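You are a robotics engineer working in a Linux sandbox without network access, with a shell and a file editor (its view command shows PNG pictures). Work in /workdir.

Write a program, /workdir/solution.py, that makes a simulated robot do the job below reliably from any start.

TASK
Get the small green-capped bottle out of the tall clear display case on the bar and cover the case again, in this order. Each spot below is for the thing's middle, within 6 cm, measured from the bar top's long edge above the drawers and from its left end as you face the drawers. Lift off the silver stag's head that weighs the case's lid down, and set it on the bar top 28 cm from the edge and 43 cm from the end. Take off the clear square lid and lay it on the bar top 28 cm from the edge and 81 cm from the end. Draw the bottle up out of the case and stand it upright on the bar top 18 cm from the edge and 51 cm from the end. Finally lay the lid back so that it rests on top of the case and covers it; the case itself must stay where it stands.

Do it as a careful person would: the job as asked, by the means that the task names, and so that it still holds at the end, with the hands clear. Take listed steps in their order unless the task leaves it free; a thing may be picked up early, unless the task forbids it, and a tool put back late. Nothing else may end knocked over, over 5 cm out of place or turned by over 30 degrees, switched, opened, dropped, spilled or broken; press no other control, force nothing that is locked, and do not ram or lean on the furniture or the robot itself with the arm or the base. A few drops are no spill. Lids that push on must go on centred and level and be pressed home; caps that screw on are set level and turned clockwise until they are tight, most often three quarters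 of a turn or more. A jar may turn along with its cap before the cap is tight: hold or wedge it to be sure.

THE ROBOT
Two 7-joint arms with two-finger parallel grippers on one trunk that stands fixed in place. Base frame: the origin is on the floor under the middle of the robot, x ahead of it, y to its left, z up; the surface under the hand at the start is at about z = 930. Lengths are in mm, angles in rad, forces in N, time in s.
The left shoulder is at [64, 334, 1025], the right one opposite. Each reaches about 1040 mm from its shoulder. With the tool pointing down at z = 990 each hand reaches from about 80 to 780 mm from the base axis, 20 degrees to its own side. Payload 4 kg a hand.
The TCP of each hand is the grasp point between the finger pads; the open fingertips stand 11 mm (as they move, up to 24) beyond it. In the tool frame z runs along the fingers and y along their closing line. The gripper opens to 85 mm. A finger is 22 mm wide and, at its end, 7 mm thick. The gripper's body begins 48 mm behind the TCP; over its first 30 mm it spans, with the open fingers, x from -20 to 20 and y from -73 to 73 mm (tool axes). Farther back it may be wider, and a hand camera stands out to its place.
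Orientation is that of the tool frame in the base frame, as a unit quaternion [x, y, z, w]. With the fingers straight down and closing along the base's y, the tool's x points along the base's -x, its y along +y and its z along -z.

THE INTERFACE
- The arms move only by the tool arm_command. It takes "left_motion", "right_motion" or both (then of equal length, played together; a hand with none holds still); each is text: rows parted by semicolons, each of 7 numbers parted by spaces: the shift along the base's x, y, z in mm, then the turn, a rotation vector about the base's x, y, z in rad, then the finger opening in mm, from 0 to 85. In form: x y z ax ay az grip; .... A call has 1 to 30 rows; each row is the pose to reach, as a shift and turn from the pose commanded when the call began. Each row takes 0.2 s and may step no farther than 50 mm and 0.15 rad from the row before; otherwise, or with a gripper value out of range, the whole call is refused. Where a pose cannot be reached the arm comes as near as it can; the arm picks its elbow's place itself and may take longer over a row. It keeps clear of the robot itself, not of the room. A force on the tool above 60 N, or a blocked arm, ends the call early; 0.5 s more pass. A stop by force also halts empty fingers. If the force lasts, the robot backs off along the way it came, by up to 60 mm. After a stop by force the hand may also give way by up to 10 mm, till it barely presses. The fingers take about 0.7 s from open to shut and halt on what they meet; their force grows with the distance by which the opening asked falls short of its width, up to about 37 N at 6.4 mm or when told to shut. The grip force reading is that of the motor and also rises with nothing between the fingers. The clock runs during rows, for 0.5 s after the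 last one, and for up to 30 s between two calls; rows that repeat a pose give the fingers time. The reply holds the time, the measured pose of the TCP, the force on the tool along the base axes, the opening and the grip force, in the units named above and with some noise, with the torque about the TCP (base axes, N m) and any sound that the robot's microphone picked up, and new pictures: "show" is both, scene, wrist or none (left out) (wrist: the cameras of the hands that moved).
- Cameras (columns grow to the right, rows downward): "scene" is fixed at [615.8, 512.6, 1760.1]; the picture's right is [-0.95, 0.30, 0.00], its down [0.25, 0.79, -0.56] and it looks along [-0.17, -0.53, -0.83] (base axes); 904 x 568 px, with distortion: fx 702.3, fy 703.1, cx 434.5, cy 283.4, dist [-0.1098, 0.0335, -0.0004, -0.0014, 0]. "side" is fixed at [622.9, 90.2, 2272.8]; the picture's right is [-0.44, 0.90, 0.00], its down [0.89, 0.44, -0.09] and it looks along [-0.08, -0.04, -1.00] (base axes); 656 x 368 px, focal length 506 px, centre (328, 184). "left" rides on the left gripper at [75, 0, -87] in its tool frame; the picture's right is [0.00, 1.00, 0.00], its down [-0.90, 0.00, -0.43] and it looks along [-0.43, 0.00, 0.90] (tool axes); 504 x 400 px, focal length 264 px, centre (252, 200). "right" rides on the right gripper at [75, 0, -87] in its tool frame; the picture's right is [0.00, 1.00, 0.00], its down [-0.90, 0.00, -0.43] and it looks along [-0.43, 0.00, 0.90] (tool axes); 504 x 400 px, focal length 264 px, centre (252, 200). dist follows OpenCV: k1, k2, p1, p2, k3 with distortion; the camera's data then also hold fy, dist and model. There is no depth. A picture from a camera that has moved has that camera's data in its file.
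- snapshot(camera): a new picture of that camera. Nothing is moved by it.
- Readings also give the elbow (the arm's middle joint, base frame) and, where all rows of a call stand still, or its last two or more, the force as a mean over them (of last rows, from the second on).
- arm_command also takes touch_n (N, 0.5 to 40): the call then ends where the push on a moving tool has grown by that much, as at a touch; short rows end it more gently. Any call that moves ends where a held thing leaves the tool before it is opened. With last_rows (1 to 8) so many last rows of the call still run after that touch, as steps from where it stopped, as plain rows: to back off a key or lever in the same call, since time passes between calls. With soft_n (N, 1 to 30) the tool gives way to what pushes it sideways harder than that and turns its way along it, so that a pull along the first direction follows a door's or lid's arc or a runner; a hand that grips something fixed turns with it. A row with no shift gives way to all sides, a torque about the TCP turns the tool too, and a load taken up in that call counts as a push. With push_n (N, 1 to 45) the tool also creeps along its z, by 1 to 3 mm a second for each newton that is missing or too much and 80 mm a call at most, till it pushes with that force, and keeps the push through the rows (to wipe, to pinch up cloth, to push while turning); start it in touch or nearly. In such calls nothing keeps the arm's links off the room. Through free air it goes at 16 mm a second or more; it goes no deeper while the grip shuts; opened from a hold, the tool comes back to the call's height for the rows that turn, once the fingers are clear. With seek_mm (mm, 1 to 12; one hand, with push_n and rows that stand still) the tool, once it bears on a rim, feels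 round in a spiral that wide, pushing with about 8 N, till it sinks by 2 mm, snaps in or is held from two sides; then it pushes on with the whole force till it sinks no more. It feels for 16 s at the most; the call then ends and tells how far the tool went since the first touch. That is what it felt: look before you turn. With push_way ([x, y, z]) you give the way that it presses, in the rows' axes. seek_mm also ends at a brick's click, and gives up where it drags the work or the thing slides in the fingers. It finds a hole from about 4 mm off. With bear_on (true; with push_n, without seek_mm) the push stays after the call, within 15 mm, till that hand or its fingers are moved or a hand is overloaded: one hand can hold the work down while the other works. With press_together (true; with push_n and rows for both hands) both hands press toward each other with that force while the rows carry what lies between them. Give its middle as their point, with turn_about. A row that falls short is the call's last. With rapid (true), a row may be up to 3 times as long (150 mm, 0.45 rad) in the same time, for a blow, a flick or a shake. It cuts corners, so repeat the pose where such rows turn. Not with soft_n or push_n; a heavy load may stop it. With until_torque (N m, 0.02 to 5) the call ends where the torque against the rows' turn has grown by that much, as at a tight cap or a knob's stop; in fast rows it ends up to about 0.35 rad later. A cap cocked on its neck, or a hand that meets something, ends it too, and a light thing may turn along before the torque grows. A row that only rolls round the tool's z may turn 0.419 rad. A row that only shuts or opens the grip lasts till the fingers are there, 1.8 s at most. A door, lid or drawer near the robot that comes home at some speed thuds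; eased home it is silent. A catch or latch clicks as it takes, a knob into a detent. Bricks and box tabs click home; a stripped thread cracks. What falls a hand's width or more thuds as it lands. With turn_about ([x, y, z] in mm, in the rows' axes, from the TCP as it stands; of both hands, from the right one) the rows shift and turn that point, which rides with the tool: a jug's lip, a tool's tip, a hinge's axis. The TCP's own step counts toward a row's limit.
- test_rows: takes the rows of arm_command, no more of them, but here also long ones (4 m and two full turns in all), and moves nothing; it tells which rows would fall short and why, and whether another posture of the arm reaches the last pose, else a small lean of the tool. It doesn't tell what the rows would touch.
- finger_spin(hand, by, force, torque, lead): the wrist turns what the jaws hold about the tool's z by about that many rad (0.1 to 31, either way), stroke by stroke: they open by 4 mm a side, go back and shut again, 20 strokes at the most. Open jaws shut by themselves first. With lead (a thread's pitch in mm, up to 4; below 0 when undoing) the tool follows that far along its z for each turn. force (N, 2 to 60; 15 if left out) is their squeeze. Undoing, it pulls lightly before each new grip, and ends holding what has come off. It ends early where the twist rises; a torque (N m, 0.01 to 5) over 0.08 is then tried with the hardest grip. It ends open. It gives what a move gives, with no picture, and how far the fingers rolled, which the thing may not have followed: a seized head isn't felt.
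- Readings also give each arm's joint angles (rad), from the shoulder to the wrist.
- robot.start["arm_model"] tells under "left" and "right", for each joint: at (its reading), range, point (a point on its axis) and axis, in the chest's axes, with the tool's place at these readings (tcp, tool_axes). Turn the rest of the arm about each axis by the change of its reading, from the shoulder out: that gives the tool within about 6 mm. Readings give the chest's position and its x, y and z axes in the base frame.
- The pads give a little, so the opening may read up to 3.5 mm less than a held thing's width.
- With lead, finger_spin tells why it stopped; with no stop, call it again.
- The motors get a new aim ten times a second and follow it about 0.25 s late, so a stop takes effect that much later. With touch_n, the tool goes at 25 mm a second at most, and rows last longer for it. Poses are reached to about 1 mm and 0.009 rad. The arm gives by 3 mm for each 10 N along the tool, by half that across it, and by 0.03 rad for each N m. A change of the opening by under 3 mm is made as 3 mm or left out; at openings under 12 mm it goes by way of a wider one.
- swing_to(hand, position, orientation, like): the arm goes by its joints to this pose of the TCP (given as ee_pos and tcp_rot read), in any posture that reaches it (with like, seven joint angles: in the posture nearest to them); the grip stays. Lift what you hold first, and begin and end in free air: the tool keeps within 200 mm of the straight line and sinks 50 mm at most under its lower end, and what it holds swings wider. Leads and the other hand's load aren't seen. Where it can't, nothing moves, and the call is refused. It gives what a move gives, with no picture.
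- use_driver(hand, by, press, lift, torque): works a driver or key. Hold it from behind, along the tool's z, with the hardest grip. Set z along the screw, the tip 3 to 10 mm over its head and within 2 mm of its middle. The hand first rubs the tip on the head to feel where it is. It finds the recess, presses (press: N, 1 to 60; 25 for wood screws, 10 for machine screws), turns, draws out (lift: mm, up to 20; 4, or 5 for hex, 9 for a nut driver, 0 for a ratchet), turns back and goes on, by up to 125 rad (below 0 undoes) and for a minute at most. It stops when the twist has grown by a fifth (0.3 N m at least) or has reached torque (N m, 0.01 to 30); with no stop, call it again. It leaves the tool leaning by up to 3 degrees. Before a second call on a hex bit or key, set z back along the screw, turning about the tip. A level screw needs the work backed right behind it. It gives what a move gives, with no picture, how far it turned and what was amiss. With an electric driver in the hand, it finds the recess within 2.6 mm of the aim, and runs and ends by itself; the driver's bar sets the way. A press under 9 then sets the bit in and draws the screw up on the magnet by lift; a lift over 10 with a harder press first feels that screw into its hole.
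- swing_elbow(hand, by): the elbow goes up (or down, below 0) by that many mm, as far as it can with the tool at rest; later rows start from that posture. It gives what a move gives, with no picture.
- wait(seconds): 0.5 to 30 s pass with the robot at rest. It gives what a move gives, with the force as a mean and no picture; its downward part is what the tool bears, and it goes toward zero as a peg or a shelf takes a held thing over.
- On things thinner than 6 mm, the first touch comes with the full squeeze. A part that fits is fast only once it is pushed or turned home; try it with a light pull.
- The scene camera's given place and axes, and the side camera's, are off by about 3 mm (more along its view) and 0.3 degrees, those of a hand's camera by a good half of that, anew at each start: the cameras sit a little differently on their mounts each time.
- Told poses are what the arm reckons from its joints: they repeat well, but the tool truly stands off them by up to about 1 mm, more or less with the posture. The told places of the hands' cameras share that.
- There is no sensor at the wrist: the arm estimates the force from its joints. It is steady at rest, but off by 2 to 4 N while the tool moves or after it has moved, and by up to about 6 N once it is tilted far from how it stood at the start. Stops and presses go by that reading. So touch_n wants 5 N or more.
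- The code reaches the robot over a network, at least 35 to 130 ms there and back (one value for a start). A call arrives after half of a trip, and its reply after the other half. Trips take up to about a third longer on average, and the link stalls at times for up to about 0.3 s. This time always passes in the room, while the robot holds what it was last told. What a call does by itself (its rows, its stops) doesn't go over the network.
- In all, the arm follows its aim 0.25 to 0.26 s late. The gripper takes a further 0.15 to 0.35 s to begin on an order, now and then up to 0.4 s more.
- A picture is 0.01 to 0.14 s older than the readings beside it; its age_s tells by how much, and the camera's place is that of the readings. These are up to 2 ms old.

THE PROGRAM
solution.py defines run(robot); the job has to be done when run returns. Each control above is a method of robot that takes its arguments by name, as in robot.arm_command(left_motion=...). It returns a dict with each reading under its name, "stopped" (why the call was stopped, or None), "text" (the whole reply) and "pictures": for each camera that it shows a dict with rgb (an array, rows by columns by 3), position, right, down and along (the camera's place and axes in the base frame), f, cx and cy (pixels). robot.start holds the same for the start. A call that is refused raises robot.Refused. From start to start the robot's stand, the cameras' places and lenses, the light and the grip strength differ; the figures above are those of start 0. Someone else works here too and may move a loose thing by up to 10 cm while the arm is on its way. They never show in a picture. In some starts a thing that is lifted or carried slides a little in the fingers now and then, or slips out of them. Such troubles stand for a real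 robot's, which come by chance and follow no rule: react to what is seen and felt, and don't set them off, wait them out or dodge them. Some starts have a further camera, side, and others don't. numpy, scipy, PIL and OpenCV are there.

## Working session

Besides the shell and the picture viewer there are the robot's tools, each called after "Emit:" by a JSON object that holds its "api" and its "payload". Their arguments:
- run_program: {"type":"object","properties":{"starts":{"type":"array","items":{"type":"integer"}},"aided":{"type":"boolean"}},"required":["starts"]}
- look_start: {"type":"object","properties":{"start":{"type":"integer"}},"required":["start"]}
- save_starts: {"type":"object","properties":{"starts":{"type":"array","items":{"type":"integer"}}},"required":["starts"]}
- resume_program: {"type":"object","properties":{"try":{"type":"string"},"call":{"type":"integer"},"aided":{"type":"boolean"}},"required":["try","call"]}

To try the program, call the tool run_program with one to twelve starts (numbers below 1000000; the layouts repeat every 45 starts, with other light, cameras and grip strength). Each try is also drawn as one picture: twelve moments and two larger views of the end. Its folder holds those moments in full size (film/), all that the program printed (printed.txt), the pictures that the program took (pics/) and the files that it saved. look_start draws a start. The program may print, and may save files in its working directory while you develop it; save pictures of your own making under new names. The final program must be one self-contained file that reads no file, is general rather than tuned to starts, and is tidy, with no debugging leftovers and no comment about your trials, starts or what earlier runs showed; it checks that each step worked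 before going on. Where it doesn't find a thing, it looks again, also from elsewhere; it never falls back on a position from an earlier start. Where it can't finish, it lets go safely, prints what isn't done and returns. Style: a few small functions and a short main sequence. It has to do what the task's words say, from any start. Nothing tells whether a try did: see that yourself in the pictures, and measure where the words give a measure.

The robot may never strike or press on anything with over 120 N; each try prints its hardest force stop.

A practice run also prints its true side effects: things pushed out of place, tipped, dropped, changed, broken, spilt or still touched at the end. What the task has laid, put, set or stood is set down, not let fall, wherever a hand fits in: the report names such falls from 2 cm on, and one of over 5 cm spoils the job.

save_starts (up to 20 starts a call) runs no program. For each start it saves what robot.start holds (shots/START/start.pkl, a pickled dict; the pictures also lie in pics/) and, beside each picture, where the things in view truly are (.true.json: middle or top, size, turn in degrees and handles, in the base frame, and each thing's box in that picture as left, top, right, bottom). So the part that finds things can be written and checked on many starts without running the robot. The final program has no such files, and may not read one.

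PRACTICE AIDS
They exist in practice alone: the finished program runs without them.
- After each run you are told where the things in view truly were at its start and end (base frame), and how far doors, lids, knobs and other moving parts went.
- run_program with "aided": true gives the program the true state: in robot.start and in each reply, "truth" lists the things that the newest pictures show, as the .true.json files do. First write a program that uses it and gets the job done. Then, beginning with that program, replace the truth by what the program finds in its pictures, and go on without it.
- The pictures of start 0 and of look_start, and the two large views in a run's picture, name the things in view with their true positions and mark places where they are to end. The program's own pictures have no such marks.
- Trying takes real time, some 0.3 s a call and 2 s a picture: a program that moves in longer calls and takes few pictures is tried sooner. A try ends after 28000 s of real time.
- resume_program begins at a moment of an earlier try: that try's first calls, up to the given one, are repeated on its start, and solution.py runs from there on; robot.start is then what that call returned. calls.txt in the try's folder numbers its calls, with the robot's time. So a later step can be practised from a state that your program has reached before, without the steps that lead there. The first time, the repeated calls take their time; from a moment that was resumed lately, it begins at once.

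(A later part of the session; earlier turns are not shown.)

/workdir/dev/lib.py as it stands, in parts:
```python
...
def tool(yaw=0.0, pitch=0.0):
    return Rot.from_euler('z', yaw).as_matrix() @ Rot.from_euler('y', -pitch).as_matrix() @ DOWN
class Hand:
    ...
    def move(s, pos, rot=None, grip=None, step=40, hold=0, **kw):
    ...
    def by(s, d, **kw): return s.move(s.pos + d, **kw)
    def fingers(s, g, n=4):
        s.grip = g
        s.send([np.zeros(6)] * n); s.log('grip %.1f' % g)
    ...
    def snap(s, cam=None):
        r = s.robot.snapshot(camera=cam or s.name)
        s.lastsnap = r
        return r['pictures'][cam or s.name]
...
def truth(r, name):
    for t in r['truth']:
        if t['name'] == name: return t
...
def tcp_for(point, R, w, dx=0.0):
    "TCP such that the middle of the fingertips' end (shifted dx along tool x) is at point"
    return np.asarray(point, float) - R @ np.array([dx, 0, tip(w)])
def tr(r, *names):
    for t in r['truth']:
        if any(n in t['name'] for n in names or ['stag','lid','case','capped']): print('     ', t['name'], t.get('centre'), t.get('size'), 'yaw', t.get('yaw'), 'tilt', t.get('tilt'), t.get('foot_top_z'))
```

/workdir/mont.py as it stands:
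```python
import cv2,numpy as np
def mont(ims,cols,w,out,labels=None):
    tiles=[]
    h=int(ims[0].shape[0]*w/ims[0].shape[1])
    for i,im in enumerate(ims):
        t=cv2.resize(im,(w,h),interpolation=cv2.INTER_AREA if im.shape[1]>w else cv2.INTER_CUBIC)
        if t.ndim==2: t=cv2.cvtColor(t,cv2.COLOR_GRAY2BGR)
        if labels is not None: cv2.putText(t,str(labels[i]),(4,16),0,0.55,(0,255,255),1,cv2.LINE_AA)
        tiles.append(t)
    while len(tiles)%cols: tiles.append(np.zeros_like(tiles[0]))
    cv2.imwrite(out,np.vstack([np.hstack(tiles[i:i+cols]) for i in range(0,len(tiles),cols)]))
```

```bash
cd /workdir; for s in 0 1 2 4; do echo "=== $s"; grep -v "gift box" runs/006_start$s/printed.txt | cut -c1-330 | sed -n 1,38p | grep -v "display case"; done; echo; grep -v "^      " runs/006_start2/printed.txt | tail -22 | cut -c1-300;  grep -v "^      " runs/006_start4/printed.txt | tail -22 | cut -c1-300
```

```text
=== 0
move       right t=2.5 pos [ 330.5 -330.  1200.1] f [ 0.1 -0.3  0. ] tq [-0.35  0.16  0.08] w 85.2 gf 0.0 stop=None []
move       left t=4.8 pos [ 570.8   50.2 1200.5] f [-1.2 -0.8 -1.1] tq [ 0.01 -0.28 -0.08] w 85.2 gf 0.2 stop=None []
  -- case far
      stag head pourer [652.0, 49.0, 1099.0] [65.0, 70.0, 55.0] yaw 0.0 tilt 1 [1071.0, 1128.0]
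move       left t=5.9 pos [ 624.4   49.7 1154. ] f [-1.6 -1.6  0.2] tq [ 0.35 -0.29  0.01] w 85.2 gf 0.1 stop=None []
  -- case near
      stag head pourer [652.0, 49.0, 1099.0] [65.0, 70.0, 55.0] yaw 0.0 tilt 1 [1071.0, 1128.0]
move       left t=9.3 pos [ 650.9   49.6 1094.7] f [-0.7 -0.9 -0.3] tq [ 0.21 -0.24  0.16] w 85.2 gf 0.0 stop=None []
grip 72.0  left t=11.3 pos [ 650.9   49.8 1095.5] f [-1.3 -1.4 -0.8] tq [ 0.2  -0.33  0.05] w 72.4 gf 0.1 stop=None []
grip 55.0  left t=13.3 pos [ 650.8   49.7 1095.6] f [-1.5 -1.7 -0.4] tq [ 0.23 -0.3   0.06] w 69.2 gf 36.8 stop=None []
move       left t=14.5 pos [ 651.5   50.  1119.6] f [-1.7 -0.6 -2.1] tq [ 0.08 -0.43  0.  ] w 69.2 gf 36.7 stop=None []
  -- stag lifted
      stag head pourer [653.0, 49.0, 1123.0] [65.0, 70.0, 55.0] yaw 0.0 tilt 1 [1095.0, 1152.0]
move       left t=16.4 pos [ 651.4  191.4 1120.1] f [-1.1 -2.7 -1.3] tq [ 0.4  -0.3   0.06] w 55.2 gf 0.1 stop=stopped in row 6 (left hand): the held thing left the tool; the commanded pose is now the measured one ['heard: thud']
move       left t=18.6 pos [651.1 224.2 964.2] f [-2.4 -1.5  1.2] tq [ 0.36 -0.17  0.12] w 55.2 gf 0.0 stop=None []
  -- stag low
      stag head pourer [805.0, 447.0, 958.0] [65.0, 70.0, 55.0] yaw -48.0 tilt 113 [915.0, 1001.0]
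move       left t=21.9 pos [651.6 223.6 953. ] f [-3.1 -1.1  1.6] tq [ 0.18 -0.52 -0.02] w 55.2 gf 0.1 stop=stopped in row 13 (left hand): the force on the tool changed by as much as was asked; the commanded pose now lies on the row's line, as far along as the tool got []
grip 85.0  left t=24.0 pos [651.6 223.6 953. ] f [-2.5 -0.9  0.9] tq [ 0.14 -0.51 -0.04] w 85.2 gf 0.1 stop=None []
move       left t=25.6 pos [ 631.8  224.6 1022.8] f [-1.6 -1.2 -0.3] tq [ 0.21 -0.2   0.1 ] w 85.2 gf 0.0 stop=None []
  -- stag down
      stag head pourer [805.0, 447.0, 958.0] [65.0, 70.0, 55.0] yaw -48.0 tilt 113 [915.0, 1001.0]
move       left t=27.7 pos [ 620.7  224.3 1128.9] f [-4.  -1.  -0.1] tq [ 0.09 -0.54  0.04] w 85.2 gf 0.1 stop=None []
move       left t=30.1 pos [ 624.6   50.4 1140.9] f [-1.7 -2.1 -0.3] tq [ 0.16 -0.15  0.01] w 85.2 gf 0.0 stop=None []
  -- lid near
      stag head pourer [805.0, 447.0, 958.0] [65.0, 70.0, 55.0] yaw -48.0 tilt 113 [915.0, 1001.0]
=== 1
move       right t=1.6 pos [ 329.8 -330.9 1200. ] f [ 0.9  0.8 -0.7] tq [-0.08  0.3   0.03] w 85.1 gf 0.2 stop=None []
move       left t=4.3 pos [ 520.3    1.3 1200.5] f [-0.4  1.9  1.9] tq [-0.23  0.13 -0.29] w 85.1 gf 0.0 stop=None []
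  -- case far
      stag head pourer [602.0, -1.0, 1099.0] [65.0, 70.0, 55.0] yaw 0.0 tilt 1 [1071.0, 1128.0]
move       left t=6.2 pos [ 574.5   -1.7 1155.3] f [-2.2  2.2  0.5] tq [-0.21 -0.09 -0.14] w 85.1 gf 0.1 stop=None []
  -- case near
      stag head pourer [602.0, -1.0, 1099.0] [65.0, 70.0, 55.0] yaw 0.0 tilt 1 [1071.0, 1128.0]
move       left t=9.5 pos [ 601.7    0.2 1093.4] f [-1.   1.9  0.2] tq [-0.22 -0.15 -0.12] w 85.1 gf 0.1 stop=None []
grip 72.0  left t=11.3 pos [ 601.6   -0.1 1093.4] f [-0.6  1.8  0.3] tq [-0.22 -0.12 -0.14] w 72.4 gf 0.1 stop=None []
grip 55.0  left t=13.1 pos [ 601.4   -0.  1093.9] f [-0.7  2.1  2. ] tq [-0.16 -0.12 -0.13] w 69.3 gf 37.8 stop=None []
move       left t=15.0 pos [ 602.     0.1 1118.6] f [-2.1  3.4  0.2] tq [-0.39 -0.31 -0.26] w 69.3 gf 37.7 stop=None []
  -- stag lifted
      stag head pourer [603.0, 0.0, 1124.0] [65.0, 70.0, 55.0] yaw 0.0 tilt 1 [1096.0, 1152.0]
      green-capped bottle [600.0, 0.0, 1004.0] [40.0, 40.0, 93.0] yaw -90.0 tilt 0 [958.0, 1051.0]
move       left t=17.1 pos [ 601.   173.1 1119. ] f [-1.9  2.2  1. ] tq [-0.22 -0.24 -0.34] w 69.3 gf 38.0 stop=None []
move       left t=19.2 pos [602.8 174.3 963.3] f [-1.2  2.7 -1. ] tq [-0.32 -0.21 -0.04] w 69.3 gf 37.9 stop=None []
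  -- stag low
      stag head pourer [603.0, 174.0, 969.0] [65.0, 70.0, 55.0] yaw 0.0 tilt 1 [940.0, 997.0]
move       left t=21.2 pos [602.6 174.6 957.2] f [-2.1  3.3  2. ] tq [-0.36 -0.15  0.01] w 69.3 gf 38.6 stop=stopped in row 7 (left hand): the force on the tool changed by as much as was asked; the commanded pose now lies on the row's line, as far along as the tool got []
grip 85.0  left t=23.0 pos [602.7 174.6 957.2] f [-1.9  3.   1.7] tq [-0.33 -0.16  0.02] w 84.7 gf 0.0 stop=None []
move       left t=24.6 pos [ 582.4  174.2 1027.5] f [-1.3  2.5  2.3] tq [-0.2  -0.04 -0.28] w 84.7 gf 0.0 stop=None []
  -- stag down
      stag head pourer [603.0, 175.0, 962.0] [65.0, 70.0, 55.0] yaw 0.0 tilt 1 [934.0, 991.0]
move       left t=25.9 pos [ 570.3  175.3 1129.8] f [-0.5  2.7  2.5] tq [-0.19  0.12 -0.22] w 84.7 gf 0.1 stop=None []
move       left t=27.4 pos [ 574.4   -0.3 1140.1] f [-0.9  2.   1.1] tq [-0.12  0.01 -0.18] w 84.7 gf 0.1 stop=None []
  -- lid near
      stag head pourer [603.0, 175.0, 962.0] [65.0, 70.0, 55.0] yaw 0.0 tilt 1 [934.0, 991.0]
=== 2
move       right t=1.6 pos [ 330.  -330.5 1199.4] f [-1.8 -0.5  0.6] tq [ 0.   -0.24 -0.09] w 85.2 gf 0.0 stop=None []
move       left t=3.3 pos [ 520.4  -50.1 1200.3] f [ 0.5  0.1 -0.6] tq [ 0.05  0.03 -0.14] w 85.2 gf 0.0 stop=None []
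  -- case far
      stag head pourer [602.0, -51.0, 1099.0] [65.0, 70.0, 55.0] yaw 0.0 tilt 1 [1071.0, 1128.0]
move       left t=4.3 pos [ 574.9  -50.2 1155.3] f [ 3.2 -1.3 -0.1] tq [ 0.15  0.54 -0.13] w 85.2 gf 0.0 stop=None []
  -- case near
      stag head pourer [602.0, -51.0, 1099.0] [65.0, 70.0, 55.0] yaw 0.0 tilt 1 [1071.0, 1128.0]
move       left t=7.6 pos [ 601.7  -50.5 1093.4] f [ 2.   0.1 -0.1] tq [-0.08  0.3  -0.01] w 85.2 gf 0.1 stop=None []
grip 72.0  left t=9.3 pos [ 601.6  -50.6 1093.4] f [1.8 0.5 0.1] tq [-0.13  0.32  0.04] w 72.4 gf 0.1 stop=None []
grip 55.0  left t=11.1 pos [ 601.5  -50.6 1093.6] f [1.5 0.5 0.6] tq [-0.12  0.33  0.03] w 69.2 gf 40.5 stop=None []
move       left t=12.4 pos [ 601.3  -50.7 1118.4] f [1.9 1.7 0.6] tq [-0.24  0.3  -0.42] w 55.2 gf 0.0 stop=stopped in row 3 (left hand): the held thing left the tool; the commanded pose is now the measured one []
  -- stag lifted
      stag head pourer [618.0, -44.0, 1099.0] [65.0, 70.0, 55.0] yaw 23.0 tilt 1 [1071.0, 1128.0]
move       left t=14.3 pos [ 601.5  123.7 1118.9] f [ 1.7  0.5 -0.4] tq [-0.05  0.12 -0.15] w 55.2 gf 0.1 stop=None ['heard: thud']
move       left t=16.3 pos [602.2 124.3 963.9] f [ 1.9 -0.6  0.2] tq [ 0.11  0.21 -0.04] w 55.2 gf 0.0 stop=None []
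  -- stag low
      stag head pourer [821.0, -250.0, 956.0] [65.0, 70.0, 55.0] yaw 170.0 tilt 1 [928.0, 985.0]
move       left t=19.2 pos [602.2 123.9 951.9] f [4.1 0.2 2. ] tq [-0.04  0.67 -0.12] w 55.2 gf 0.6 stop=stopped in row 12 (left hand): the force on the tool changed by as much as was asked; the commanded pose now lies on the row's line, as far along as the tool got []
grip 85.0  left t=21.0 pos [602.2 123.9 951.9] f [4.4 0.5 1. ] tq [-0.08  0.64 -0.13] w 85.2 gf 0.1 stop=None []
move       left t=22.7 pos [ 582.2  124.2 1021.8] f [ 0.6  0.4 -0.3] tq [-0.09  0.   -0.2 ] w 85.2 gf 0.0 stop=None []
  -- stag down
      stag head pourer [821.0, -250.0, 956.0] [65.0, 70.0, 55.0] yaw 170.0 tilt 1 [928.0, 985.0]
move       left t=24.0 pos [ 569.5  124.8 1131. ] f [ 2.2  0.3 -0.6] tq [-0.01  0.23 -0.13] w 85.2 gf 0.0 stop=None []
move       left t=25.6 pos [ 575.8  -49.9 1138.8] f [ 1.6  1.5 -1. ] tq [-0.31  0.2  -0.29] w 85.2 gf 0.1 stop=None []
  -- lid near
      stag head pourer [821.0, -250.0, 956.0] [65.0, 70.0, 55.0] yaw 170.0 tilt 1 [928.0, 985.0]
=== 4
move       right t=1.6 pos [ 330.1 -330.  1199.8] f [ 0.7 -2.4  1.6] tq [0.38 0.29 0.16] w 85.0 gf 0.1 stop=None []
move       left t=3.6 pos [ 570.2   -0.1 1199.9] f [-1.4 -0.1  1.2] tq [ 0.03 -0.25  0.01] w 85.0 gf 0.0 stop=None []
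  -- case far
      stag head pourer [652.0, -1.0, 1099.0] [65.0, 70.0, 55.0] yaw 0.0 tilt 1 [1071.0, 1128.0]
move       left t=4.8 pos [ 625.2   -0.  1154.7] f [0.8 0.4 0.3] tq [0.05 0.1  0.02] w 85.0 gf 0.1 stop=None []
  -- case near
      stag head pourer [652.0, -1.0, 1099.0] [65.0, 70.0, 55.0] yaw 0.0 tilt 1 [1071.0, 1128.0]
move       left t=8.2 pos [ 651.5   -0.5 1093.9] f [0.2 0.2 1.9] tq [-0.07  0.01  0.07] w 85.0 gf 0.1 stop=None []
grip 72.0  left t=10.0 pos [ 651.4   -0.6 1093.9] f [0.1 0.2 1.8] tq [-0.06  0.    0.07] w 72.5 gf 0.0 stop=None []
grip 55.0  left t=12.0 pos [ 651.4   -0.5 1094.1] f [0.1 0.5 2.1] tq [-0.06  0.    0.06] w 69.0 gf 36.6 stop=None []
move       left t=13.2 pos [ 651.7   -1.2 1119.2] f [-0.2 -0.1  1.2] tq [0.13 0.03 0.03] w 69.0 gf 36.4 stop=None []
  -- stag lifted
      stag head pourer [652.0, -1.0, 1124.0] [65.0, 70.0, 55.0] yaw 0.0 tilt 1 [1096.0, 1152.0]
move       left t=15.7 pos [ 651.7  174.7 1119.8] f [ 0.6 -1.1  2.4] tq [0.33 0.   0.1 ] w 55.4 gf 0.1 stop=stopped in row 8 (left hand): the held thing left the tool; the commanded pose is now the measured one ['heard: thud']
move       left t=17.7 pos [651.3 173.9 963.8] f [ 0.1 -1.5  1.1] tq [0.2  0.01 0.15] w 55.4 gf 0.1 stop=None []
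  -- stag low
      stag head pourer [642.0, 527.0, 956.0] [65.0, 70.0, 55.0] yaw -57.0 tilt 1 [928.0, 985.0]
move       left t=20.7 pos [651.5 174.1 952.7] f [-0.5 -1.6  2.1] tq [ 0.25 -0.11  0.22] w 55.4 gf 0.0 stop=stopped in row 11 (left hand): the force on the tool changed by as much as was asked; the commanded pose now lies on the row's line, as far along as the tool got []
grip 85.0  left t=22.6 pos [651.5 174.1 952.7] f [-0.1 -1.8  1.2] tq [ 0.27 -0.13  0.22] w 85.0 gf 0.0 stop=None []
move       left t=24.2 pos [ 631.4  173.9 1022.4] f [ 0.9 -0.1  1.3] tq [0.09 0.   0.06] w 85.0 gf 0.1 stop=None []
  -- stag down
      stag head pourer [642.0, 527.0, 956.0] [65.0, 70.0, 55.0] yaw -57.0 tilt 1 [928.0, 985.0]
move       left t=25.6 pos [ 619.8  175.1 1130.8] f [0.6 0.3 1.7] tq [0.15 0.13 0.06] w 85.0 gf 0.1 stop=None []
move       left t=27.2 pos [ 625.7   -0.  1139. ] f [ 0.9 -0.2  1.5] tq [0.2  0.21 0.  ] w 85.0 gf 0.1 stop=None []
  -- lid near
      stag head pourer [642.0, 527.0, 956.0] [65.0, 70.0, 55.0] yaw -57.0 tilt 1 [928.0, 985.0]

grip 50.0  left t=69.4 pos [ 497.    54.9 1041.3] f [2.5 0.6 0.2] tq [-0.07  0.33 -0.22] w 50.0 gf 0.0 stop=None []
move       left t=71.5 pos [ 476.6   54.5 1131.6] f [ 0.2  2.1 -0.4] tq [-0.16 -0.09 -0.32] w 85.2 gf 0.0 stop=None []
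  -- bottle down
move       left t=74.4 pos [ 545.1 -187.9 1129.4] f [ 2.3  0.3 -0.5] tq [-0.01  0.39 -0.24] w 85.2 gf 0.0 stop=None []
  -- lid from high
move       left t=76.1 pos [ 579.2 -239.2 1002.6] f [ 1.4  0.8 -0.2] tq [-0.1   0.12 -0.26] w 85.2 gf 0.1 stop=None []
  -- lid near
move       left t=79.0 pos [ 601.  -241.1  950.2] f [1.5 2.3 2.3] tq [-0.4   0.34 -0.29] w 85.2 gf 0.0 stop=None []
grip 77.0  left t=80.8 pos [ 601.  -241.2  950. ] f [1.5 2.  2.4] tq [-0.37  0.36 -0.28] w 77.2 gf 0.1 stop=None []
grip 66.0  left t=82.5 pos [ 600.7 -241.   950.3] f [1.7 2.3 4.4] tq [-0.4   0.41 -0.29] w 74.0 gf 32.3 stop=None []
move       left t=84.5 pos [ 599.5 -239.8  968.6] f [ 3.2 -0.8 -1.1] tq [ 0.02  0.44 -0.19] w 74.0 gf 32.3 stop=None []
  -- lid lifted
move       left t=85.3 pos [ 599.6 -239.8  968.6] f [ 3.1 -0.7 -1.1] tq [ 0.02  0.41 -0.2 ] w 74.0 gf 32.2 stop=None []
  -- lid high
move       left t=88.1 pos [ 600.5  -49.7 1102.4] f [ 1.9 -0.2 -0.2] tq [ 0.15  0.2  -0.16] w 74.0 gf 32.1 stop=None []
  -- lid over
move       left t=88.9 pos [ 601.   -48.5 1097.5] f [2.5 1.8 3.6] tq [ 0.1   0.23 -0.27] w 74.0 gf 32.9 stop=None []
move       left t=90.7 pos [ 600.8  -48.8 1097.7] f [0.8 1.7 0.7] tq [-0.1   0.17 -0.22] w 74.0 gf 32.4 stop=stopped in row 6 (left hand): the force on the tool changed by as much as was asked; the commanded pose now lies on the row's line, as far along as the tool got []
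  -- lid on
grip 85.0  left t=92.5 pos [ 601.4  -49.8 1097.8] f [1.4 0.5 1.2] tq [-0.14  0.25 -0.29] w 84.8 gf 0.0 stop=None []
move       left t=94.2 pos [ 580.5  -49.6 1167.6] f [2.7 0.6 0.5] tq [-0.03  0.41 -0.32] w 84.8 gf 0.0 stop=None []
  -- end
grip 50.0  left t=71.2 pos [ 545.8  105.2 1041.3] f [ 0.5 -0.2  1.4] tq [0.06 0.06 0.21] w 49.9 gf 0.1 stop=None []
move       left t=73.2 pos [ 525.3  104.8 1131.1] f [-0.7 -0.1  1.8] tq [ 0.21 -0.05 -0.02] w 84.6 gf 0.1 stop=None []
  -- bottle down
move       left t=76.1 pos [ 597.4 -146.9 1129.5] f [-0.1 -0.2  0.9] tq [0.2  0.06 0.09] w 84.6 gf 0.1 stop=None []
  -- lid from high
move       left t=77.7 pos [ 630.6 -189.8 1004.8] f [-0.5  0.6  2.8] tq [ 0.03  0.01 -0.01] w 85.0 gf 0.4 stop=None []
  -- lid near
move       left t=80.9 pos [ 650.3 -189.6  947.1] f [ 0.1 -0.2  1.6] tq [0.1  0.11 0.06] w 84.6 gf 0.1 stop=None []
grip 77.0  left t=82.7 pos [ 650.2 -189.7  947.6] f [-0.4 -1.2  1.4] tq [0.22 0.03 0.09] w 77.2 gf 0.1 stop=None []
grip 66.0  left t=84.5 pos [ 649.6 -189.5  948.6] f [ 2.1 -0.6  3.5] tq [0.14 0.27 0.03] w 74.1 gf 36.3 stop=None []
move       left t=86.1 pos [ 650.  -189.8  967.2] f [-0.1 -0.7  0.9] tq [ 0.15 -0.06  0.02] w 74.1 gf 36.0 stop=None []
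  -- lid lifted
move       left t=87.5 pos [ 648.9 -188.4  995.3] f [0.4 0.1 1.3] tq [ 0.17 -0.09 -0.07] w 74.1 gf 36.3 stop=None []
  -- lid high
move       left t=90.4 pos [ 650.1    0.  1099.9] f [-0.8 -0.4  1.2] tq [ 0.18 -0.15  0.03] w 74.1 gf 36.1 stop=None []
  -- lid over
move       left t=91.3 pos [ 649.3    1.7 1098.1] f [-0.6  0.4  8.6] tq [ 0.56 -0.01  0.04] w 74.1 gf 36.1 stop=None []
move       left t=93.2 pos [ 649.2    1.7 1098.3] f [0.3 0.1 1.6] tq [0.28 0.1  0.01] w 74.1 gf 36.4 stop=stopped in row 6 (left hand): the force on the tool changed by as much as was asked; the commanded pose now lies on the row's line, as far along as the tool got []
  -- lid on
grip 85.0  left t=95.1 pos [ 650.1    1.  1097.5] f [1.  1.2 1.5] tq [-0.06  0.2  -0.04] w 84.6 gf 0.0 stop=None []
move       left t=96.7 pos [ 629.6    1.1 1167.6] f [0.9 0.5 1. ] tq [0.19 0.06 0.  ] w 84.6 gf 0.0 stop=None []
  -- end
```

```bash
cd /workdir; cat > dev/t4.py <<'E'
def see(H,label):
    p=H.snap(); print('  --',label); tr(H.lastsnap,'stag'); return H.lastsnap
def run(robot):
    L=Hand(robot,'left'); Rr=Hand(robot,'right')
    c=np.array(truth(robot.start,'clear display case')['centre']); c[2]=1070
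    R=tool(np.pi/2,np.radians(-30))
    Rr.move([330,-330,1200],tool(0,0.4))
    L.move(c+[-120,120,130],tool(0,0.4))
    L.move(c+[0,60,100],R,grip=45); see(L,'case near')
    print(L.last['text'])
    g=tcp_for([c[0],c[1]+29,1075.0],R,14,-11)
    L.move(g-R[:,2]*40,R); see(L,'pre')
    L.move(g,R,step=10,touch_n=8)
    L.fingers(20); L.fingers(0); see(L,'gripped'); robot.snapshot(camera='scene')
    L.by([0,0,25],step=10); see(L,'stag lifted')
    d=np.array([0,175,0])
    L.move(g+d+[0,0,25],R,step=25); see(L,'stag across')
    L.move(g+d+[0,0,-130],R,step=25); see(L,'stag low')
    L.by([0,0,-20],step=1.5,touch_n=7)
    L.fingers(45)
    L.move(L.pos-R[:,2]*70,R,step=15); see(L,'stag down')
    robot.wait(seconds=2); see(L,'stag down')
E
cat dev/lib.py dev/t4.py > solution.py
```

```text
(no output)
```

Emit:
{"api": "run_program", "payload": {"starts": [0,2,4], "aided": true}}

```text
start 0: the program ran to its end; ended at 31 s after 23 calls; force stops 0; side effects: none; picture: runs/007_start0/film.png
truly, at the start (base frame, mm): stag head pourer middle [652.0, 49.0, 1099.0], turned 0.0 degrees; bar top top [748.0, 50.0, 930.0], turned -90.0 degrees; display case lid middle [650.0, 50.0, 1070.0], turned 0.0 degrees; clear display case middle [650.0, 50.0, 1000.0], turned 0.0 degrees
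truly, at the end (base frame, mm): stag head pourer middle [652.0, 224.0, 956.0], turned 2.0 degrees; bar top top [748.0, 50.0, 930.0], turned -90.0 degrees; display case lid middle [650.0, 50.0, 1070.0], turned 0.0 degrees; clear display case middle [650.0, 50.0, 1000.0], turned 0.0 degrees; top left bar cupboard drawer middle [621.0, 350.0, 777.0], slid to 0.0 (shut 0.0, open 455.0); ice cube middle [911.0, 103.0, 1020.0], turned -155.0 degrees; ice cube middle [931.0, 112.0, 1035.0], turned -52.0 degrees; mixing glass middle [931.0, 113.0, 1005.0], turned -90.0 degrees; footed glass middle [968.0, 398.0, 988.0], turned -90.0 degrees; ice cube middle [940.0, 93.0, 1019.0], turned -63.0 degrees; second left bar cupboard drawer middle [621.0, 350.0, 634.0], slid to 0.0 (shut 0.0, open 455.0); small white dish middle [1039.0, 465.0, 940.0], turned -90.0 degrees
truly, parts that move: top left bar cupboard drawer slides from 0 (shut) to 455 (open) mm: 0 at the start, 0 to 0 on the way, 0 at the end; second left bar cupboard drawer slides from 0 (shut) to 455 (open) mm: 0 at the start, 0 to 0 on the way, 0 at the end
_force: [-0.7, -0.6, -0.1]
right_wrist_torque: [-0.28, -0.07, 0.04]
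right_grip_width: 85.2
right_grip_force: 0.2
right_joint angles: [0.501, -0.412, 0.239, 1.735, 0.197, 1.421, 2.889]
right_elbow: [-83.9, -415.0, 1410.9]
left joints allow a turn about the tool's z of: [1.745, -4.363]
chest position: [0.2, 0.2, 1024.9]
chest axes: [[1.0, 0.0, 0.0001], [0.0, 1.0, 0.0], [-0.0001, 0.0, 1.0]]
move       left t=8.1 pos [ 650.1  103.3 1137.4] f [-2.4  0.2  0.3] tq [ 0.24 -0.23  0.07] w 45.2 gf 0.0 stop=None []
  -- pre
      stag head pourer [652.0, 49.0, 1099.0] [65.0, 70.0, 55.0] yaw 0.0 tilt 1 [1071.0, 1128.0]
move       left t=10.4 pos [ 649.5   82.2 1102.1] f [-0.6  1.6  0.2] tq [-0.04  0.04 -0.11] w 45.2 gf 0.0 stop=None []
grip 20.0  left t=12.5 pos [ 649.5   82.  1102.4] f [-1.2  1.  -0.3] tq [-0.03  0.   -0.01] w 20.4 gf 0.0 stop=None []
grip 0.0   left t=14.5 pos [ 649.4   82.  1102.3] f [-1.4  1.  -0.3] tq [-0.02  0.01  0.  ] w 14.8 gf 37.0 stop=None []
  -- gripped
      stag head pourer [649.0, 49.0, 1099.0] [65.0, 70.0, 55.0] yaw 2.0 tilt 2 [1070.0, 1128.0]
move       left t=15.9 pos [ 650.2   82.5 1126.6] f [-1.8 -0.2 -1.2] tq [ 0.05 -0.02  0.16] w 14.8 gf 36.6 stop=None []
  -- stag lifted
      stag head pourer [650.0, 49.0, 1124.0] [65.0, 70.0, 55.0] yaw 2.0 tilt 2 [1095.0, 1153.0]
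move       left t=18.0 pos [ 649.3  255.8 1128.1] f [-1.7 -0.7 -0.3] tq [ 0.13 -0.19  0.31] w 14.8 gf 36.9 stop=None []
  -- stag across
      stag head pourer [649.0, 223.0, 1125.0] [65.0, 70.0, 55.0] yaw 2.0 tilt 2 [1096.0, 1154.0]
move       left t=20.2 pos [650.6 258.3 972.5] f [-2.2  2.3 -0.4] tq [-0.3  -0.33  0.05] w 14.8 gf 37.0 stop=None []
  -- stag low
      stag head pourer [651.0, 225.0, 970.0] [65.0, 70.0, 55.0] yaw 2.0 tilt 2 [940.0, 999.0]
move       left t=23.9 pos [650.8 258.6 958.9] f [-2.2  0.1  0.4] tq [-0.01 -0.19  0.36] w 14.8 gf 36.6 stop=stopped in row 14 (left hand): the force on the tool changed by as much as was asked; the commanded pose now lies on the row's line, as far along as the tool got []
grip 45.0  left t=25.9 pos [650.8 257.5 958.7] f [-1.9  0.7 -1. ] tq [-0.22 -0.15  0.28] w 44.8 gf 0.0 stop=None []
move       left t=27.7 pos [ 650.1  293.8 1019.2] f [-3.   0.8 -0.8] tq [-0.16 -0.31  0.21] w 44.8 gf 0.0 stop=None []
  -- stag down
      stag head pourer [652.0, 224.0, 956.0] [65.0, 70.0, 55.0] yaw 2.0 tilt 1 [928.0, 985.0]
  -- stag down
      stag head pourer [652.0, 224.0, 956.0] [65.0, 70.0, 55.0] yaw 2.0 tilt 1 [928.0, 985.0]

start 2: the program ran to its end; ended at 28 s after 23 calls; force stops 0; side effects: none; picture: runs/007_start2/film.png
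truly, at the start (base frame, mm): stag head pourer middle [602.0, -51.0, 1099.0], turned 0.0 degrees; bar top top [697.0, -50.0, 930.0], turned -90.0 degrees; display case lid middle [600.0, -50.0, 1070.0], turned 0.0 degrees; clear display case middle [600.0, -50.0, 1000.0], turned 0.0 degrees
truly, at the end (base frame, mm): stag head pourer middle [603.0, 125.0, 956.0], turned 2.0 degrees; bar top top [697.0, -50.0, 930.0], turned -90.0 degrees; display case lid middle [600.0, -50.0, 1070.0], turned 0.0 degrees; clear display case middle [600.0, -50.0, 1000.0], turned 0.0 degrees; ice cube middle [861.0, 3.0, 1020.0], turned -155.0 degrees; ice cube middle [881.0, 12.0, 1035.0], turned -52.0 degrees; mixing glass middle [881.0, 13.0, 1005.0], turned -90.0 degrees; footed glass middle [918.0, 298.0, 988.0], turned -90.0 degrees; ice cube middle [890.0, -7.0, 1019.0], turned -63.0 degrees; second left bar cupboard drawer middle [571.0, 250.0, 634.0], slid to 0.0 (shut 0.0, open 455.0)
truly, parts that move: top left bar cupboard drawer slides from 0 (shut) to 455 (open) mm: 0 at the start, 0 to 0 on the way, 0 at the end; second left bar cupboard drawer slides from 0 (shut) to 455 (open) mm: 0 at the start, 0 to 0 on the way, 0 at the end
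9]
right_ft_force: [-2.2, -0.3, 0.0]
right_wrist_torque: [-0.04, -0.27, -0.06]
right_grip_width: 85.2
right_grip_force: 0.1
right_joint angles: [0.485, -0.41, 0.23, 1.735, 0.19, 1.419, 2.894]
right_elbow: [-84.0, -411.9, 1411.1]
left joints allow a turn about the tool's z of: [1.92, -4.363]
chest position: [-0.1, 0.1, 1024.8]
chest axes: [[1.0, 0.0, 0.0], [0.0, 1.0, 0.0], [0.0, 0.0, 1.0]]
move       left t=7.2 pos [ 599.9    2.8 1137.7] f [ 0.4  1.8 -1.6] tq [-0.15  0.09 -0.03] w 45.2 gf 0.0 stop=None []
  -- pre
      stag head pourer [602.0, -51.0, 1099.0] [65.0, 70.0, 55.0] yaw 0.0 tilt 1 [1071.0, 1128.0]
move       left t=9.4 pos [ 599.8  -18.5 1102.2] f [ 0.4  1.2 -1.2] tq [-0.22  0.11 -0.11] w 45.2 gf 0.1 stop=None []
grip 20.0  left t=11.3 pos [ 599.9  -18.4 1102.4] f [ 0.4  1.3 -1.1] tq [-0.22  0.08 -0.1 ] w 20.4 gf 0.1 stop=None []
grip 0.0   left t=13.1 pos [ 599.9  -18.4 1102.3] f [ 0.3  1.3 -1.2] tq [-0.23  0.09 -0.1 ] w 14.8 gf 40.9 stop=None []
  -- gripped
      stag head pourer [602.0, -51.0, 1099.0] [65.0, 70.0, 55.0] yaw 2.0 tilt 1 [1071.0, 1127.0]
move       left t=14.3 pos [ 599.8  -18.3 1127.6] f [ 0.   2.8 -2.8] tq [-0.47 -0.08 -0.07] w 14.8 gf 41.1 stop=None []
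  -- stag lifted
      stag head pourer [602.0, -51.0, 1124.0] [65.0, 70.0, 55.0] yaw 2.0 tilt 1 [1096.0, 1153.0]
move       left t=16.6 pos [ 599.6  157.7 1127.6] f [-0.3 -1.2 -2.2] tq [ 0.13 -0.02 -0.1 ] w 14.8 gf 41.1 stop=None []
  -- stag across
      stag head pourer [601.0, 125.0, 1125.0] [65.0, 70.0, 55.0] yaw 2.0 tilt 1 [1096.0, 1153.0]
move       left t=18.6 pos [600.9 157.7 972.9] f [ 1.1  1.1 -0.3] tq [-0.07  0.26 -0.28] w 14.8 gf 40.9 stop=None []
  -- stag low
      stag head pourer [603.0, 125.0, 969.0] [65.0, 70.0, 55.0] yaw 2.0 tilt 1 [941.0, 998.0]
move       left t=21.9 pos [600.9 157.3 959.7] f [-0.1  2.5  1.4] tq [-0.13 -0.08 -0.04] w 14.8 gf 40.3 stop=stopped in row 13 (left hand): the force on the tool changed by as much as was asked; the commanded pose now lies on the row's line, as far along as the tool got []
grip 45.0  left t=23.8 pos [600.9 157.3 959.7] f [0.  2.2 1. ] tq [-0.12 -0.03 -0.06] w 44.8 gf 0.0 stop=None []
move       left t=25.3 pos [ 601.   192.6 1019.9] f [ 0.1  0.5 -2.5] tq [-0.03  0.04 -0.17] w 44.8 gf 0.0 stop=None []
  -- stag down
      stag head pourer [603.0, 125.0, 956.0] [65.0, 70.0, 55.0] yaw 2.0 tilt 1 [928.0, 985.0]
  -- stag down
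      stag head pourer [603.0, 125.0, 956.0] [65.0, 70.0, 55.0] yaw 2.0 tilt 1 [928.0, 985.0]

start 4: the program ran to its end; ended at 30 s after 23 calls; force stops 0; side effects: none; picture: runs/007_start4/film.png
truly, at the start (base frame, mm): stag head pourer middle [652.0, -1.0, 1099.0], turned 0.0 degrees; bar top top [747.0, 0.0, 930.0], turned -90.0 degrees; display case lid middle [650.0, 0.0, 1070.0], turned 0.0 degrees; clear display case middle [650.0, 0.0, 1000.0], turned 0.0 degrees
truly, at the end (base frame, mm): stag head pourer middle [654.0, 111.0, 956.0], turned -14.0 degrees; bar top top [747.0, 0.0, 930.0], turned -90.0 degrees; display case lid middle [650.0, 0.0, 1070.0], turned 0.0 degrees; clear display case middle [650.0, 0.0, 1000.0], turned 0.0 degrees; top left bar cupboard drawer middle [621.0, 300.0, 777.0], slid to 0.0 (shut 0.0, open 455.0); ice cube middle [911.0, 53.0, 1020.0], turned -155.0 degrees; ice cube middle [931.0, 62.0, 1035.0], turned -52.0 degrees; mixing glass middle [931.0, 63.0, 1005.0], turned -90.0 degrees; footed glass middle [968.0, 348.0, 988.0], turned -90.0 degrees; ice cube middle [940.0, 43.0, 1019.0], turned -63.0 degrees; second left bar cupboard drawer middle [621.0, 300.0, 634.0], slid to 0.0 (shut 0.0, open 455.0)
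truly, parts that move: top left bar cupboard drawer slides from 0 (shut) to 455 (open) mm: 0 at the start, 0 to 0 on the way, 0 at the end; second left bar cupboard drawer slides from 0 (shut) to 455 (open) mm: 0 at the start, 0 to 0 on the way, 0 at the end
os: [329.7, -329.2, 1199.9]
right_tcp_rot: [0.001, 0.98, 0.0, 0.199]
right_ft_force: [0.2, -2.1, -0.1]
right_wrist_torque: [0.3, 0.27, 0.1]
right_grip_width: 85.0
right_grip_force: 0.0
right_joint angles: [0.48, -0.41, 0.225, 1.737, 0.19, 1.417, 2.894]
right_elbow: [-84.9, -412.0, 1411.2]
left joints allow a turn about the tool's z of: [1.92, -4.189]
chest position: [0.0, 0.1, 1024.8]
chest axes: [[1.0, 0.0, 0.0], [0.0, 1.0, 0.0], [0.0, 0.0, 1.0]]
move       left t=7.7 pos [ 649.3   51.5 1138.1] f [1. 0. 0.] tq [ 0.03 -0.13 -0.14] w 45.2 gf 0.0 stop=None []
  -- pre
      stag head pourer [652.0, -1.0, 1099.0] [65.0, 70.0, 55.0] yaw 0.0 tilt 1 [1071.0, 1128.0]
move       left t=10.0 pos [ 650.1   32.3 1101.6] f [ 0.9 -0.7  0.8] tq [ 0.23 -0.08  0.09] w 45.2 gf 0.0 stop=None []
grip 20.0  left t=12.0 pos [ 650.1   32.4 1101.9] f [ 0.3 -0.9  0.6] tq [ 0.25 -0.15  0.13] w 20.3 gf 0.0 stop=None []
grip 0.0   left t=13.7 pos [ 650.    32.4 1101.8] f [ 0.1 -0.8  0.5] tq [ 0.23 -0.15  0.14] w 14.8 gf 37.0 stop=None []
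  -- gripped
      stag head pourer [651.0, -1.0, 1099.0] [65.0, 70.0, 55.0] yaw 2.0 tilt 1 [1071.0, 1128.0]
move       left t=15.2 pos [ 650.4   32.8 1127.2] f [ 0.  -1.  -0.8] tq [ 0.13 -0.21  0.02] w 14.8 gf 37.3 stop=None []
  -- stag lifted
      stag head pourer [651.0, -1.0, 1125.0] [65.0, 70.0, 55.0] yaw 2.0 tilt 1 [1096.0, 1153.0]
move       left t=17.4 pos [ 649.5  207.9 1127.6] f [ 0.9 -1.  -1.2] tq [ 0.25 -0.21 -0.07] w 13.7 gf 36.8 stop=None []
  -- stag across
      stag head pourer [651.0, 173.0, 1123.0] [65.0, 70.0, 55.0] yaw 1.0 tilt 5 [1093.0, 1154.0]
move       left t=19.6 pos [650.6 206.5 973.4] f [-0.8 -0.1  0.9] tq [ 0.12 -0.43  0.01] w 0.0 gf 26.8 stop=stopped in row 7 (left hand): the held thing left the tool; the commanded pose is now the measured one []
  -- stag low
      stag head pourer [654.0, 112.0, 956.0] [65.0, 70.0, 55.0] yaw -14.0 tilt 1 [928.0, 985.0]
move       left t=23.1 pos [651.1 206.8 956.1] f [-0.5 -0.4  5.6] tq [ 0.27 -0.2   0.2 ] w 0.0 gf 26.8 stop=None []
grip 45.0  left t=25.5 pos [651.1 207.  956.2] f [ 0.4 -0.8  1. ] tq [ 0.28 -0.25  0.17] w 45.2 gf 0.1 stop=None []
move       left t=27.1 pos [ 651.   241.4 1013.9] f [ 1.1  0.2 -0.1] tq [ 0.05 -0.11 -0.06] w 45.2 gf 0.1 stop=None []
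  -- stag down
      stag head pourer [654.0, 111.0, 956.0] [65.0, 70.0, 55.0] yaw -14.0 tilt 1 [928.0, 985.0]
  -- stag down
      stag head pourer [654.0, 111.0, 956.0] [65.0, 70.0, 55.0] yaw -14.0 tilt 1 [928.0, 985.0]
```

```bash
cd /workdir; sed -n 1,30p runs/007_start4/printed.txt | cut -c1-200; for s in 0 2 4; do echo == $s; tail -22 runs/007_start$s/printed.txt | cut -c1-220; done;  python3 -c "
from mont import *
import glob
fs=sorted(glob.glob('runs/007_start2/pics/*.png'))[4:13]
mont([cv2.imread(f) for f in fs],3,630,'v/a.png',[f.split('/')[-1] for f in fs])
"
```

```text
move       right t=1.6 pos [ 329.7 -329.9 1199.1] f [ 0.5 -1.7  2. ] tq [0.26 0.35 0.09] w 85.0 gf 0.1 stop=None []
move       left t=3.2 pos [ 530.7  120.3 1200.5] f [-0.3 -2.4  1.7] tq [0.37 0.   0.07] w 85.0 gf 0.0 stop=None []
move       left t=6.6 pos [ 649.8   60.  1168.9] f [-1.3 -1.4  0.9] tq [ 0.24 -0.41  0.17] w 45.2 gf 0.1 stop=None []
  -- case near
      stag head pourer [652.0, -1.0, 1099.0] [65.0, 70.0, 55.0] yaw 0.0 tilt 1 [1071.0, 1128.0]
time: 6.6
left_ee_pos: [649.8, 60.0, 1168.9]
left_tcp_rot: [0.686, -0.681, 0.179, 0.183]
left_ft_force: [-1.3, -1.4, 0.9]
left_wrist_torque: [0.24, -0.41, 0.17]
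left_grip_width: 45.2
left_grip_force: 0.1
left_joint angles: [0.194, 0.874, 0.005, 0.225, -0.543, 1.892, 1.161]
left_elbow: [378.1, 273.0, 1295.1]
right_ee_pos: [329.7, -329.2, 1199.9]
right_tcp_rot: [0.001, 0.98, 0.0, 0.199]
right_ft_force: [0.2, -2.1, -0.1]
right_wrist_torque: [0.3, 0.27, 0.1]
right_grip_width: 85.0
right_grip_force: 0.0
right_joint angles: [0.48, -0.41, 0.225, 1.737, 0.19, 1.417, 2.894]
right_elbow: [-84.9, -412.0, 1411.2]
left joints allow a turn about the tool's z of: [1.92, -4.189]
chest position: [0.0, 0.1, 1024.8]
chest axes: [[1.0, 0.0, 0.0], [0.0, 1.0, 0.0], [0.0, 0.0, 1.0]]
move       left t=7.7 pos [ 649.3   51.5 1138.1] f [1. 0. 0.] tq [ 0.03 -0.13 -0.14] w 45.2 gf 0.0 stop=None []
  -- pre
      stag head pourer [652.0, -1.0, 1099.0] [65.0, 70.0, 55.0] yaw 0.0 tilt 1 [1071.0, 1128.0]
move       left t=10.0 pos [ 650.1   32.3 1101.6] f [ 0.9 -0.7  0.8] tq [ 0.23 -0.08  0.09] w 45.2 gf 0.0 stop=None []
grip 20.0  left t=12.0 pos [ 650.1   32.4 1101.9] f [ 0.3 -0.9  0.6] tq [ 0.25 -0.15  0.13] w 20.3 gf 0.0 stop=None []
== 0
      stag head pourer [652.0, 49.0, 1099.0] [65.0, 70.0, 55.0] yaw 0.0 tilt 1 [1071.0, 1128.0]
move       left t=10.4 pos [ 649.5   82.2 1102.1] f [-0.6  1.6  0.2] tq [-0.04  0.04 -0.11] w 45.2 gf 0.0 stop=None []
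grip 20.0  left t=12.5 pos [ 649.5   82.  1102.4] f [-1.2  1.  -0.3] tq [-0.03  0.   -0.01] w 20.4 gf 0.0 stop=None []
grip 0.0   left t=14.5 pos [ 649.4   82.  1102.3] f [-1.4  1.  -0.3] tq [-0.02  0.01  0.  ] w 14.8 gf 37.0 stop=None []
  -- gripped
      stag head pourer [649.0, 49.0, 1099.0] [65.0, 70.0, 55.0] yaw 2.0 tilt 2 [1070.0, 1128.0]
move       left t=15.9 pos [ 650.2   82.5 1126.6] f [-1.8 -0.2 -1.2] tq [ 0.05 -0.02  0.16] w 14.8 gf 36.6 stop=None []
  -- stag lifted
      stag head pourer [650.0, 49.0, 1124.0] [65.0, 70.0, 55.0] yaw 2.0 tilt 2 [1095.0, 1153.0]
move       left t=18.0 pos [ 649.3  255.8 1128.1] f [-1.7 -0.7 -0.3] tq [ 0.13 -0.19  0.31] w 14.8 gf 36.9 stop=None []
  -- stag across
      stag head pourer [649.0, 223.0, 1125.0] [65.0, 70.0, 55.0] yaw 2.0 tilt 2 [1096.0, 1154.0]
move       left t=20.2 pos [650.6 258.3 972.5] f [-2.2  2.3 -0.4] tq [-0.3  -0.33  0.05] w 14.8 gf 37.0 stop=None []
  -- stag low
      stag head pourer [651.0, 225.0, 970.0] [65.0, 70.0, 55.0] yaw 2.0 tilt 2 [940.0, 999.0]
move       left t=23.9 pos [650.8 258.6 958.9] f [-2.2  0.1  0.4] tq [-0.01 -0.19  0.36] w 14.8 gf 36.6 stop=stopped in row 14 (left hand): the force on the tool changed by as much as was asked; the commanded pose now li
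grip 45.0  left t=25.9 pos [650.8 257.5 958.7] f [-1.9  0.7 -1. ] tq [-0.22 -0.15  0.28] w 44.8 gf 0.0 stop=None []
move       left t=27.7 pos [ 650.1  293.8 1019.2] f [-3.   0.8 -0.8] tq [-0.16 -0.31  0.21] w 44.8 gf 0.0 stop=None []
  -- stag down
      stag head pourer [652.0, 224.0, 956.0] [65.0, 70.0, 55.0] yaw 2.0 tilt 1 [928.0, 985.0]
  -- stag down
      stag head pourer [652.0, 224.0, 956.0] [65.0, 70.0, 55.0] yaw 2.0 tilt 1 [928.0, 985.0]
== 2
      stag head pourer [602.0, -51.0, 1099.0] [65.0, 70.0, 55.0] yaw 0.0 tilt 1 [1071.0, 1128.0]
move       left t=9.4 pos [ 599.8  -18.5 1102.2] f [ 0.4  1.2 -1.2] tq [-0.22  0.11 -0.11] w 45.2 gf 0.1 stop=None []
grip 20.0  left t=11.3 pos [ 599.9  -18.4 1102.4] f [ 0.4  1.3 -1.1] tq [-0.22  0.08 -0.1 ] w 20.4 gf 0.1 stop=None []
grip 0.0   left t=13.1 pos [ 599.9  -18.4 1102.3] f [ 0.3  1.3 -1.2] tq [-0.23  0.09 -0.1 ] w 14.8 gf 40.9 stop=None []
  -- gripped
      stag head pourer [602.0, -51.0, 1099.0] [65.0, 70.0, 55.0] yaw 2.0 tilt 1 [1071.0, 1127.0]
move       left t=14.3 pos [ 599.8  -18.3 1127.6] f [ 0.   2.8 -2.8] tq [-0.47 -0.08 -0.07] w 14.8 gf 41.1 stop=None []
  -- stag lifted
      stag head pourer [602.0, -51.0, 1124.0] [65.0, 70.0, 55.0] yaw 2.0 tilt 1 [1096.0, 1153.0]
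move       left t=16.6 pos [ 599.6  157.7 1127.6] f [-0.3 -1.2 -2.2] tq [ 0.13 -0.02 -0.1 ] w 14.8 gf 41.1 stop=None []
  -- stag across
      stag head pourer [601.0, 125.0, 1125.0] [65.0, 70.0, 55.0] yaw 2.0 tilt 1 [1096.0, 1153.0]
move       left t=18.6 pos [600.9 157.7 972.9] f [ 1.1  1.1 -0.3] tq [-0.07  0.26 -0.28] w 14.8 gf 40.9 stop=None []
  -- stag low
      stag head pourer [603.0, 125.0, 969.0] [65.0, 70.0, 55.0] yaw 2.0 tilt 1 [941.0, 998.0]
move       left t=21.9 pos [600.9 157.3 959.7] f [-0.1  2.5  1.4] tq [-0.13 -0.08 -0.04] w 14.8 gf 40.3 stop=stopped in row 13 (left hand): the force on the tool changed by as much as was asked; the commanded pose now li
grip 45.0  left t=23.8 pos [600.9 157.3 959.7] f [0.  2.2 1. ] tq [-0.12 -0.03 -0.06] w 44.8 gf 0.0 stop=None []
move       left t=25.3 pos [ 601.   192.6 1019.9] f [ 0.1  0.5 -2.5] tq [-0.03  0.04 -0.17] w 44.8 gf 0.0 stop=None []
  -- stag down
      stag head pourer [603.0, 125.0, 956.0] [65.0, 70.0, 55.0] yaw 2.0 tilt 1 [928.0, 985.0]
  -- stag down
      stag head pourer [603.0, 125.0, 956.0] [65.0, 70.0, 55.0] yaw 2.0 tilt 1 [928.0, 985.0]
== 4
      stag head pourer [652.0, -1.0, 1099.0] [65.0, 70.0, 55.0] yaw 0.0 tilt 1 [1071.0, 1128.0]
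move       left t=10.0 pos [ 650.1   32.3 1101.6] f [ 0.9 -0.7  0.8] tq [ 0.23 -0.08  0.09] w 45.2 gf 0.0 stop=None []
grip 20.0  left t=12.0 pos [ 650.1   32.4 1101.9] f [ 0.3 -0.9  0.6] tq [ 0.25 -0.15  0.13] w 20.3 gf 0.0 stop=None []
grip 0.0   left t=13.7 pos [ 650.    32.4 1101.8] f [ 0.1 -0.8  0.5] tq [ 0.23 -0.15  0.14] w 14.8 gf 37.0 stop=None []
  -- gripped
      stag head pourer [651.0, -1.0, 1099.0] [65.0, 70.0, 55.0] yaw 2.0 tilt 1 [1071.0, 1128.0]
move       left t=15.2 pos [ 650.4   32.8 1127.2] f [ 0.  -1.  -0.8] tq [ 0.13 -0.21  0.02] w 14.8 gf 37.3 stop=None []
  -- stag lifted
      stag head pourer [651.0, -1.0, 1125.0] [65.0, 70.0, 55.0] yaw 2.0 tilt 1 [1096.0, 1153.0]
move       left t=17.4 pos [ 649.5  207.9 1127.6] f [ 0.9 -1.  -1.2] tq [ 0.25 -0.21 -0.07] w 13.7 gf 36.8 stop=None []
  -- stag across
      stag head pourer [651.0, 173.0, 1123.0] [65.0, 70.0, 55.0] yaw 1.0 tilt 5 [1093.0, 1154.0]
move       left t=19.6 pos [650.6 206.5 973.4] f [-0.8 -0.1  0.9] tq [ 0.12 -0.43  0.01] w 0.0 gf 26.8 stop=stopped in row 7 (left hand): the held thing left the tool; the commanded pose is now the measured one []
  -- stag low
      stag head pourer [654.0, 112.0, 956.0] [65.0, 70.0, 55.0] yaw -14.0 tilt 1 [928.0, 985.0]
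move       left t=23.1 pos [651.1 206.8 956.1] f [-0.5 -0.4  5.6] tq [ 0.27 -0.2   0.2 ] w 0.0 gf 26.8 stop=None []
grip 45.0  left t=25.5 pos [651.1 207.  956.2] f [ 0.4 -0.8  1. ] tq [ 0.28 -0.25  0.17] w 45.2 gf 0.1 stop=None []
move       left t=27.1 pos [ 651.   241.4 1013.9] f [ 1.1  0.2 -0.1] tq [ 0.05 -0.11 -0.06] w 45.2 gf 0.1 stop=None []
  -- stag down
      stag head pourer [654.0, 111.0, 956.0] [65.0, 70.0, 55.0] yaw -14.0 tilt 1 [928.0, 985.0]
  -- stag down
      stag head pourer [654.0, 111.0, 956.0] [65.0, 70.0, 55.0] yaw -14.0 tilt 1 [928.0, 985.0]
```

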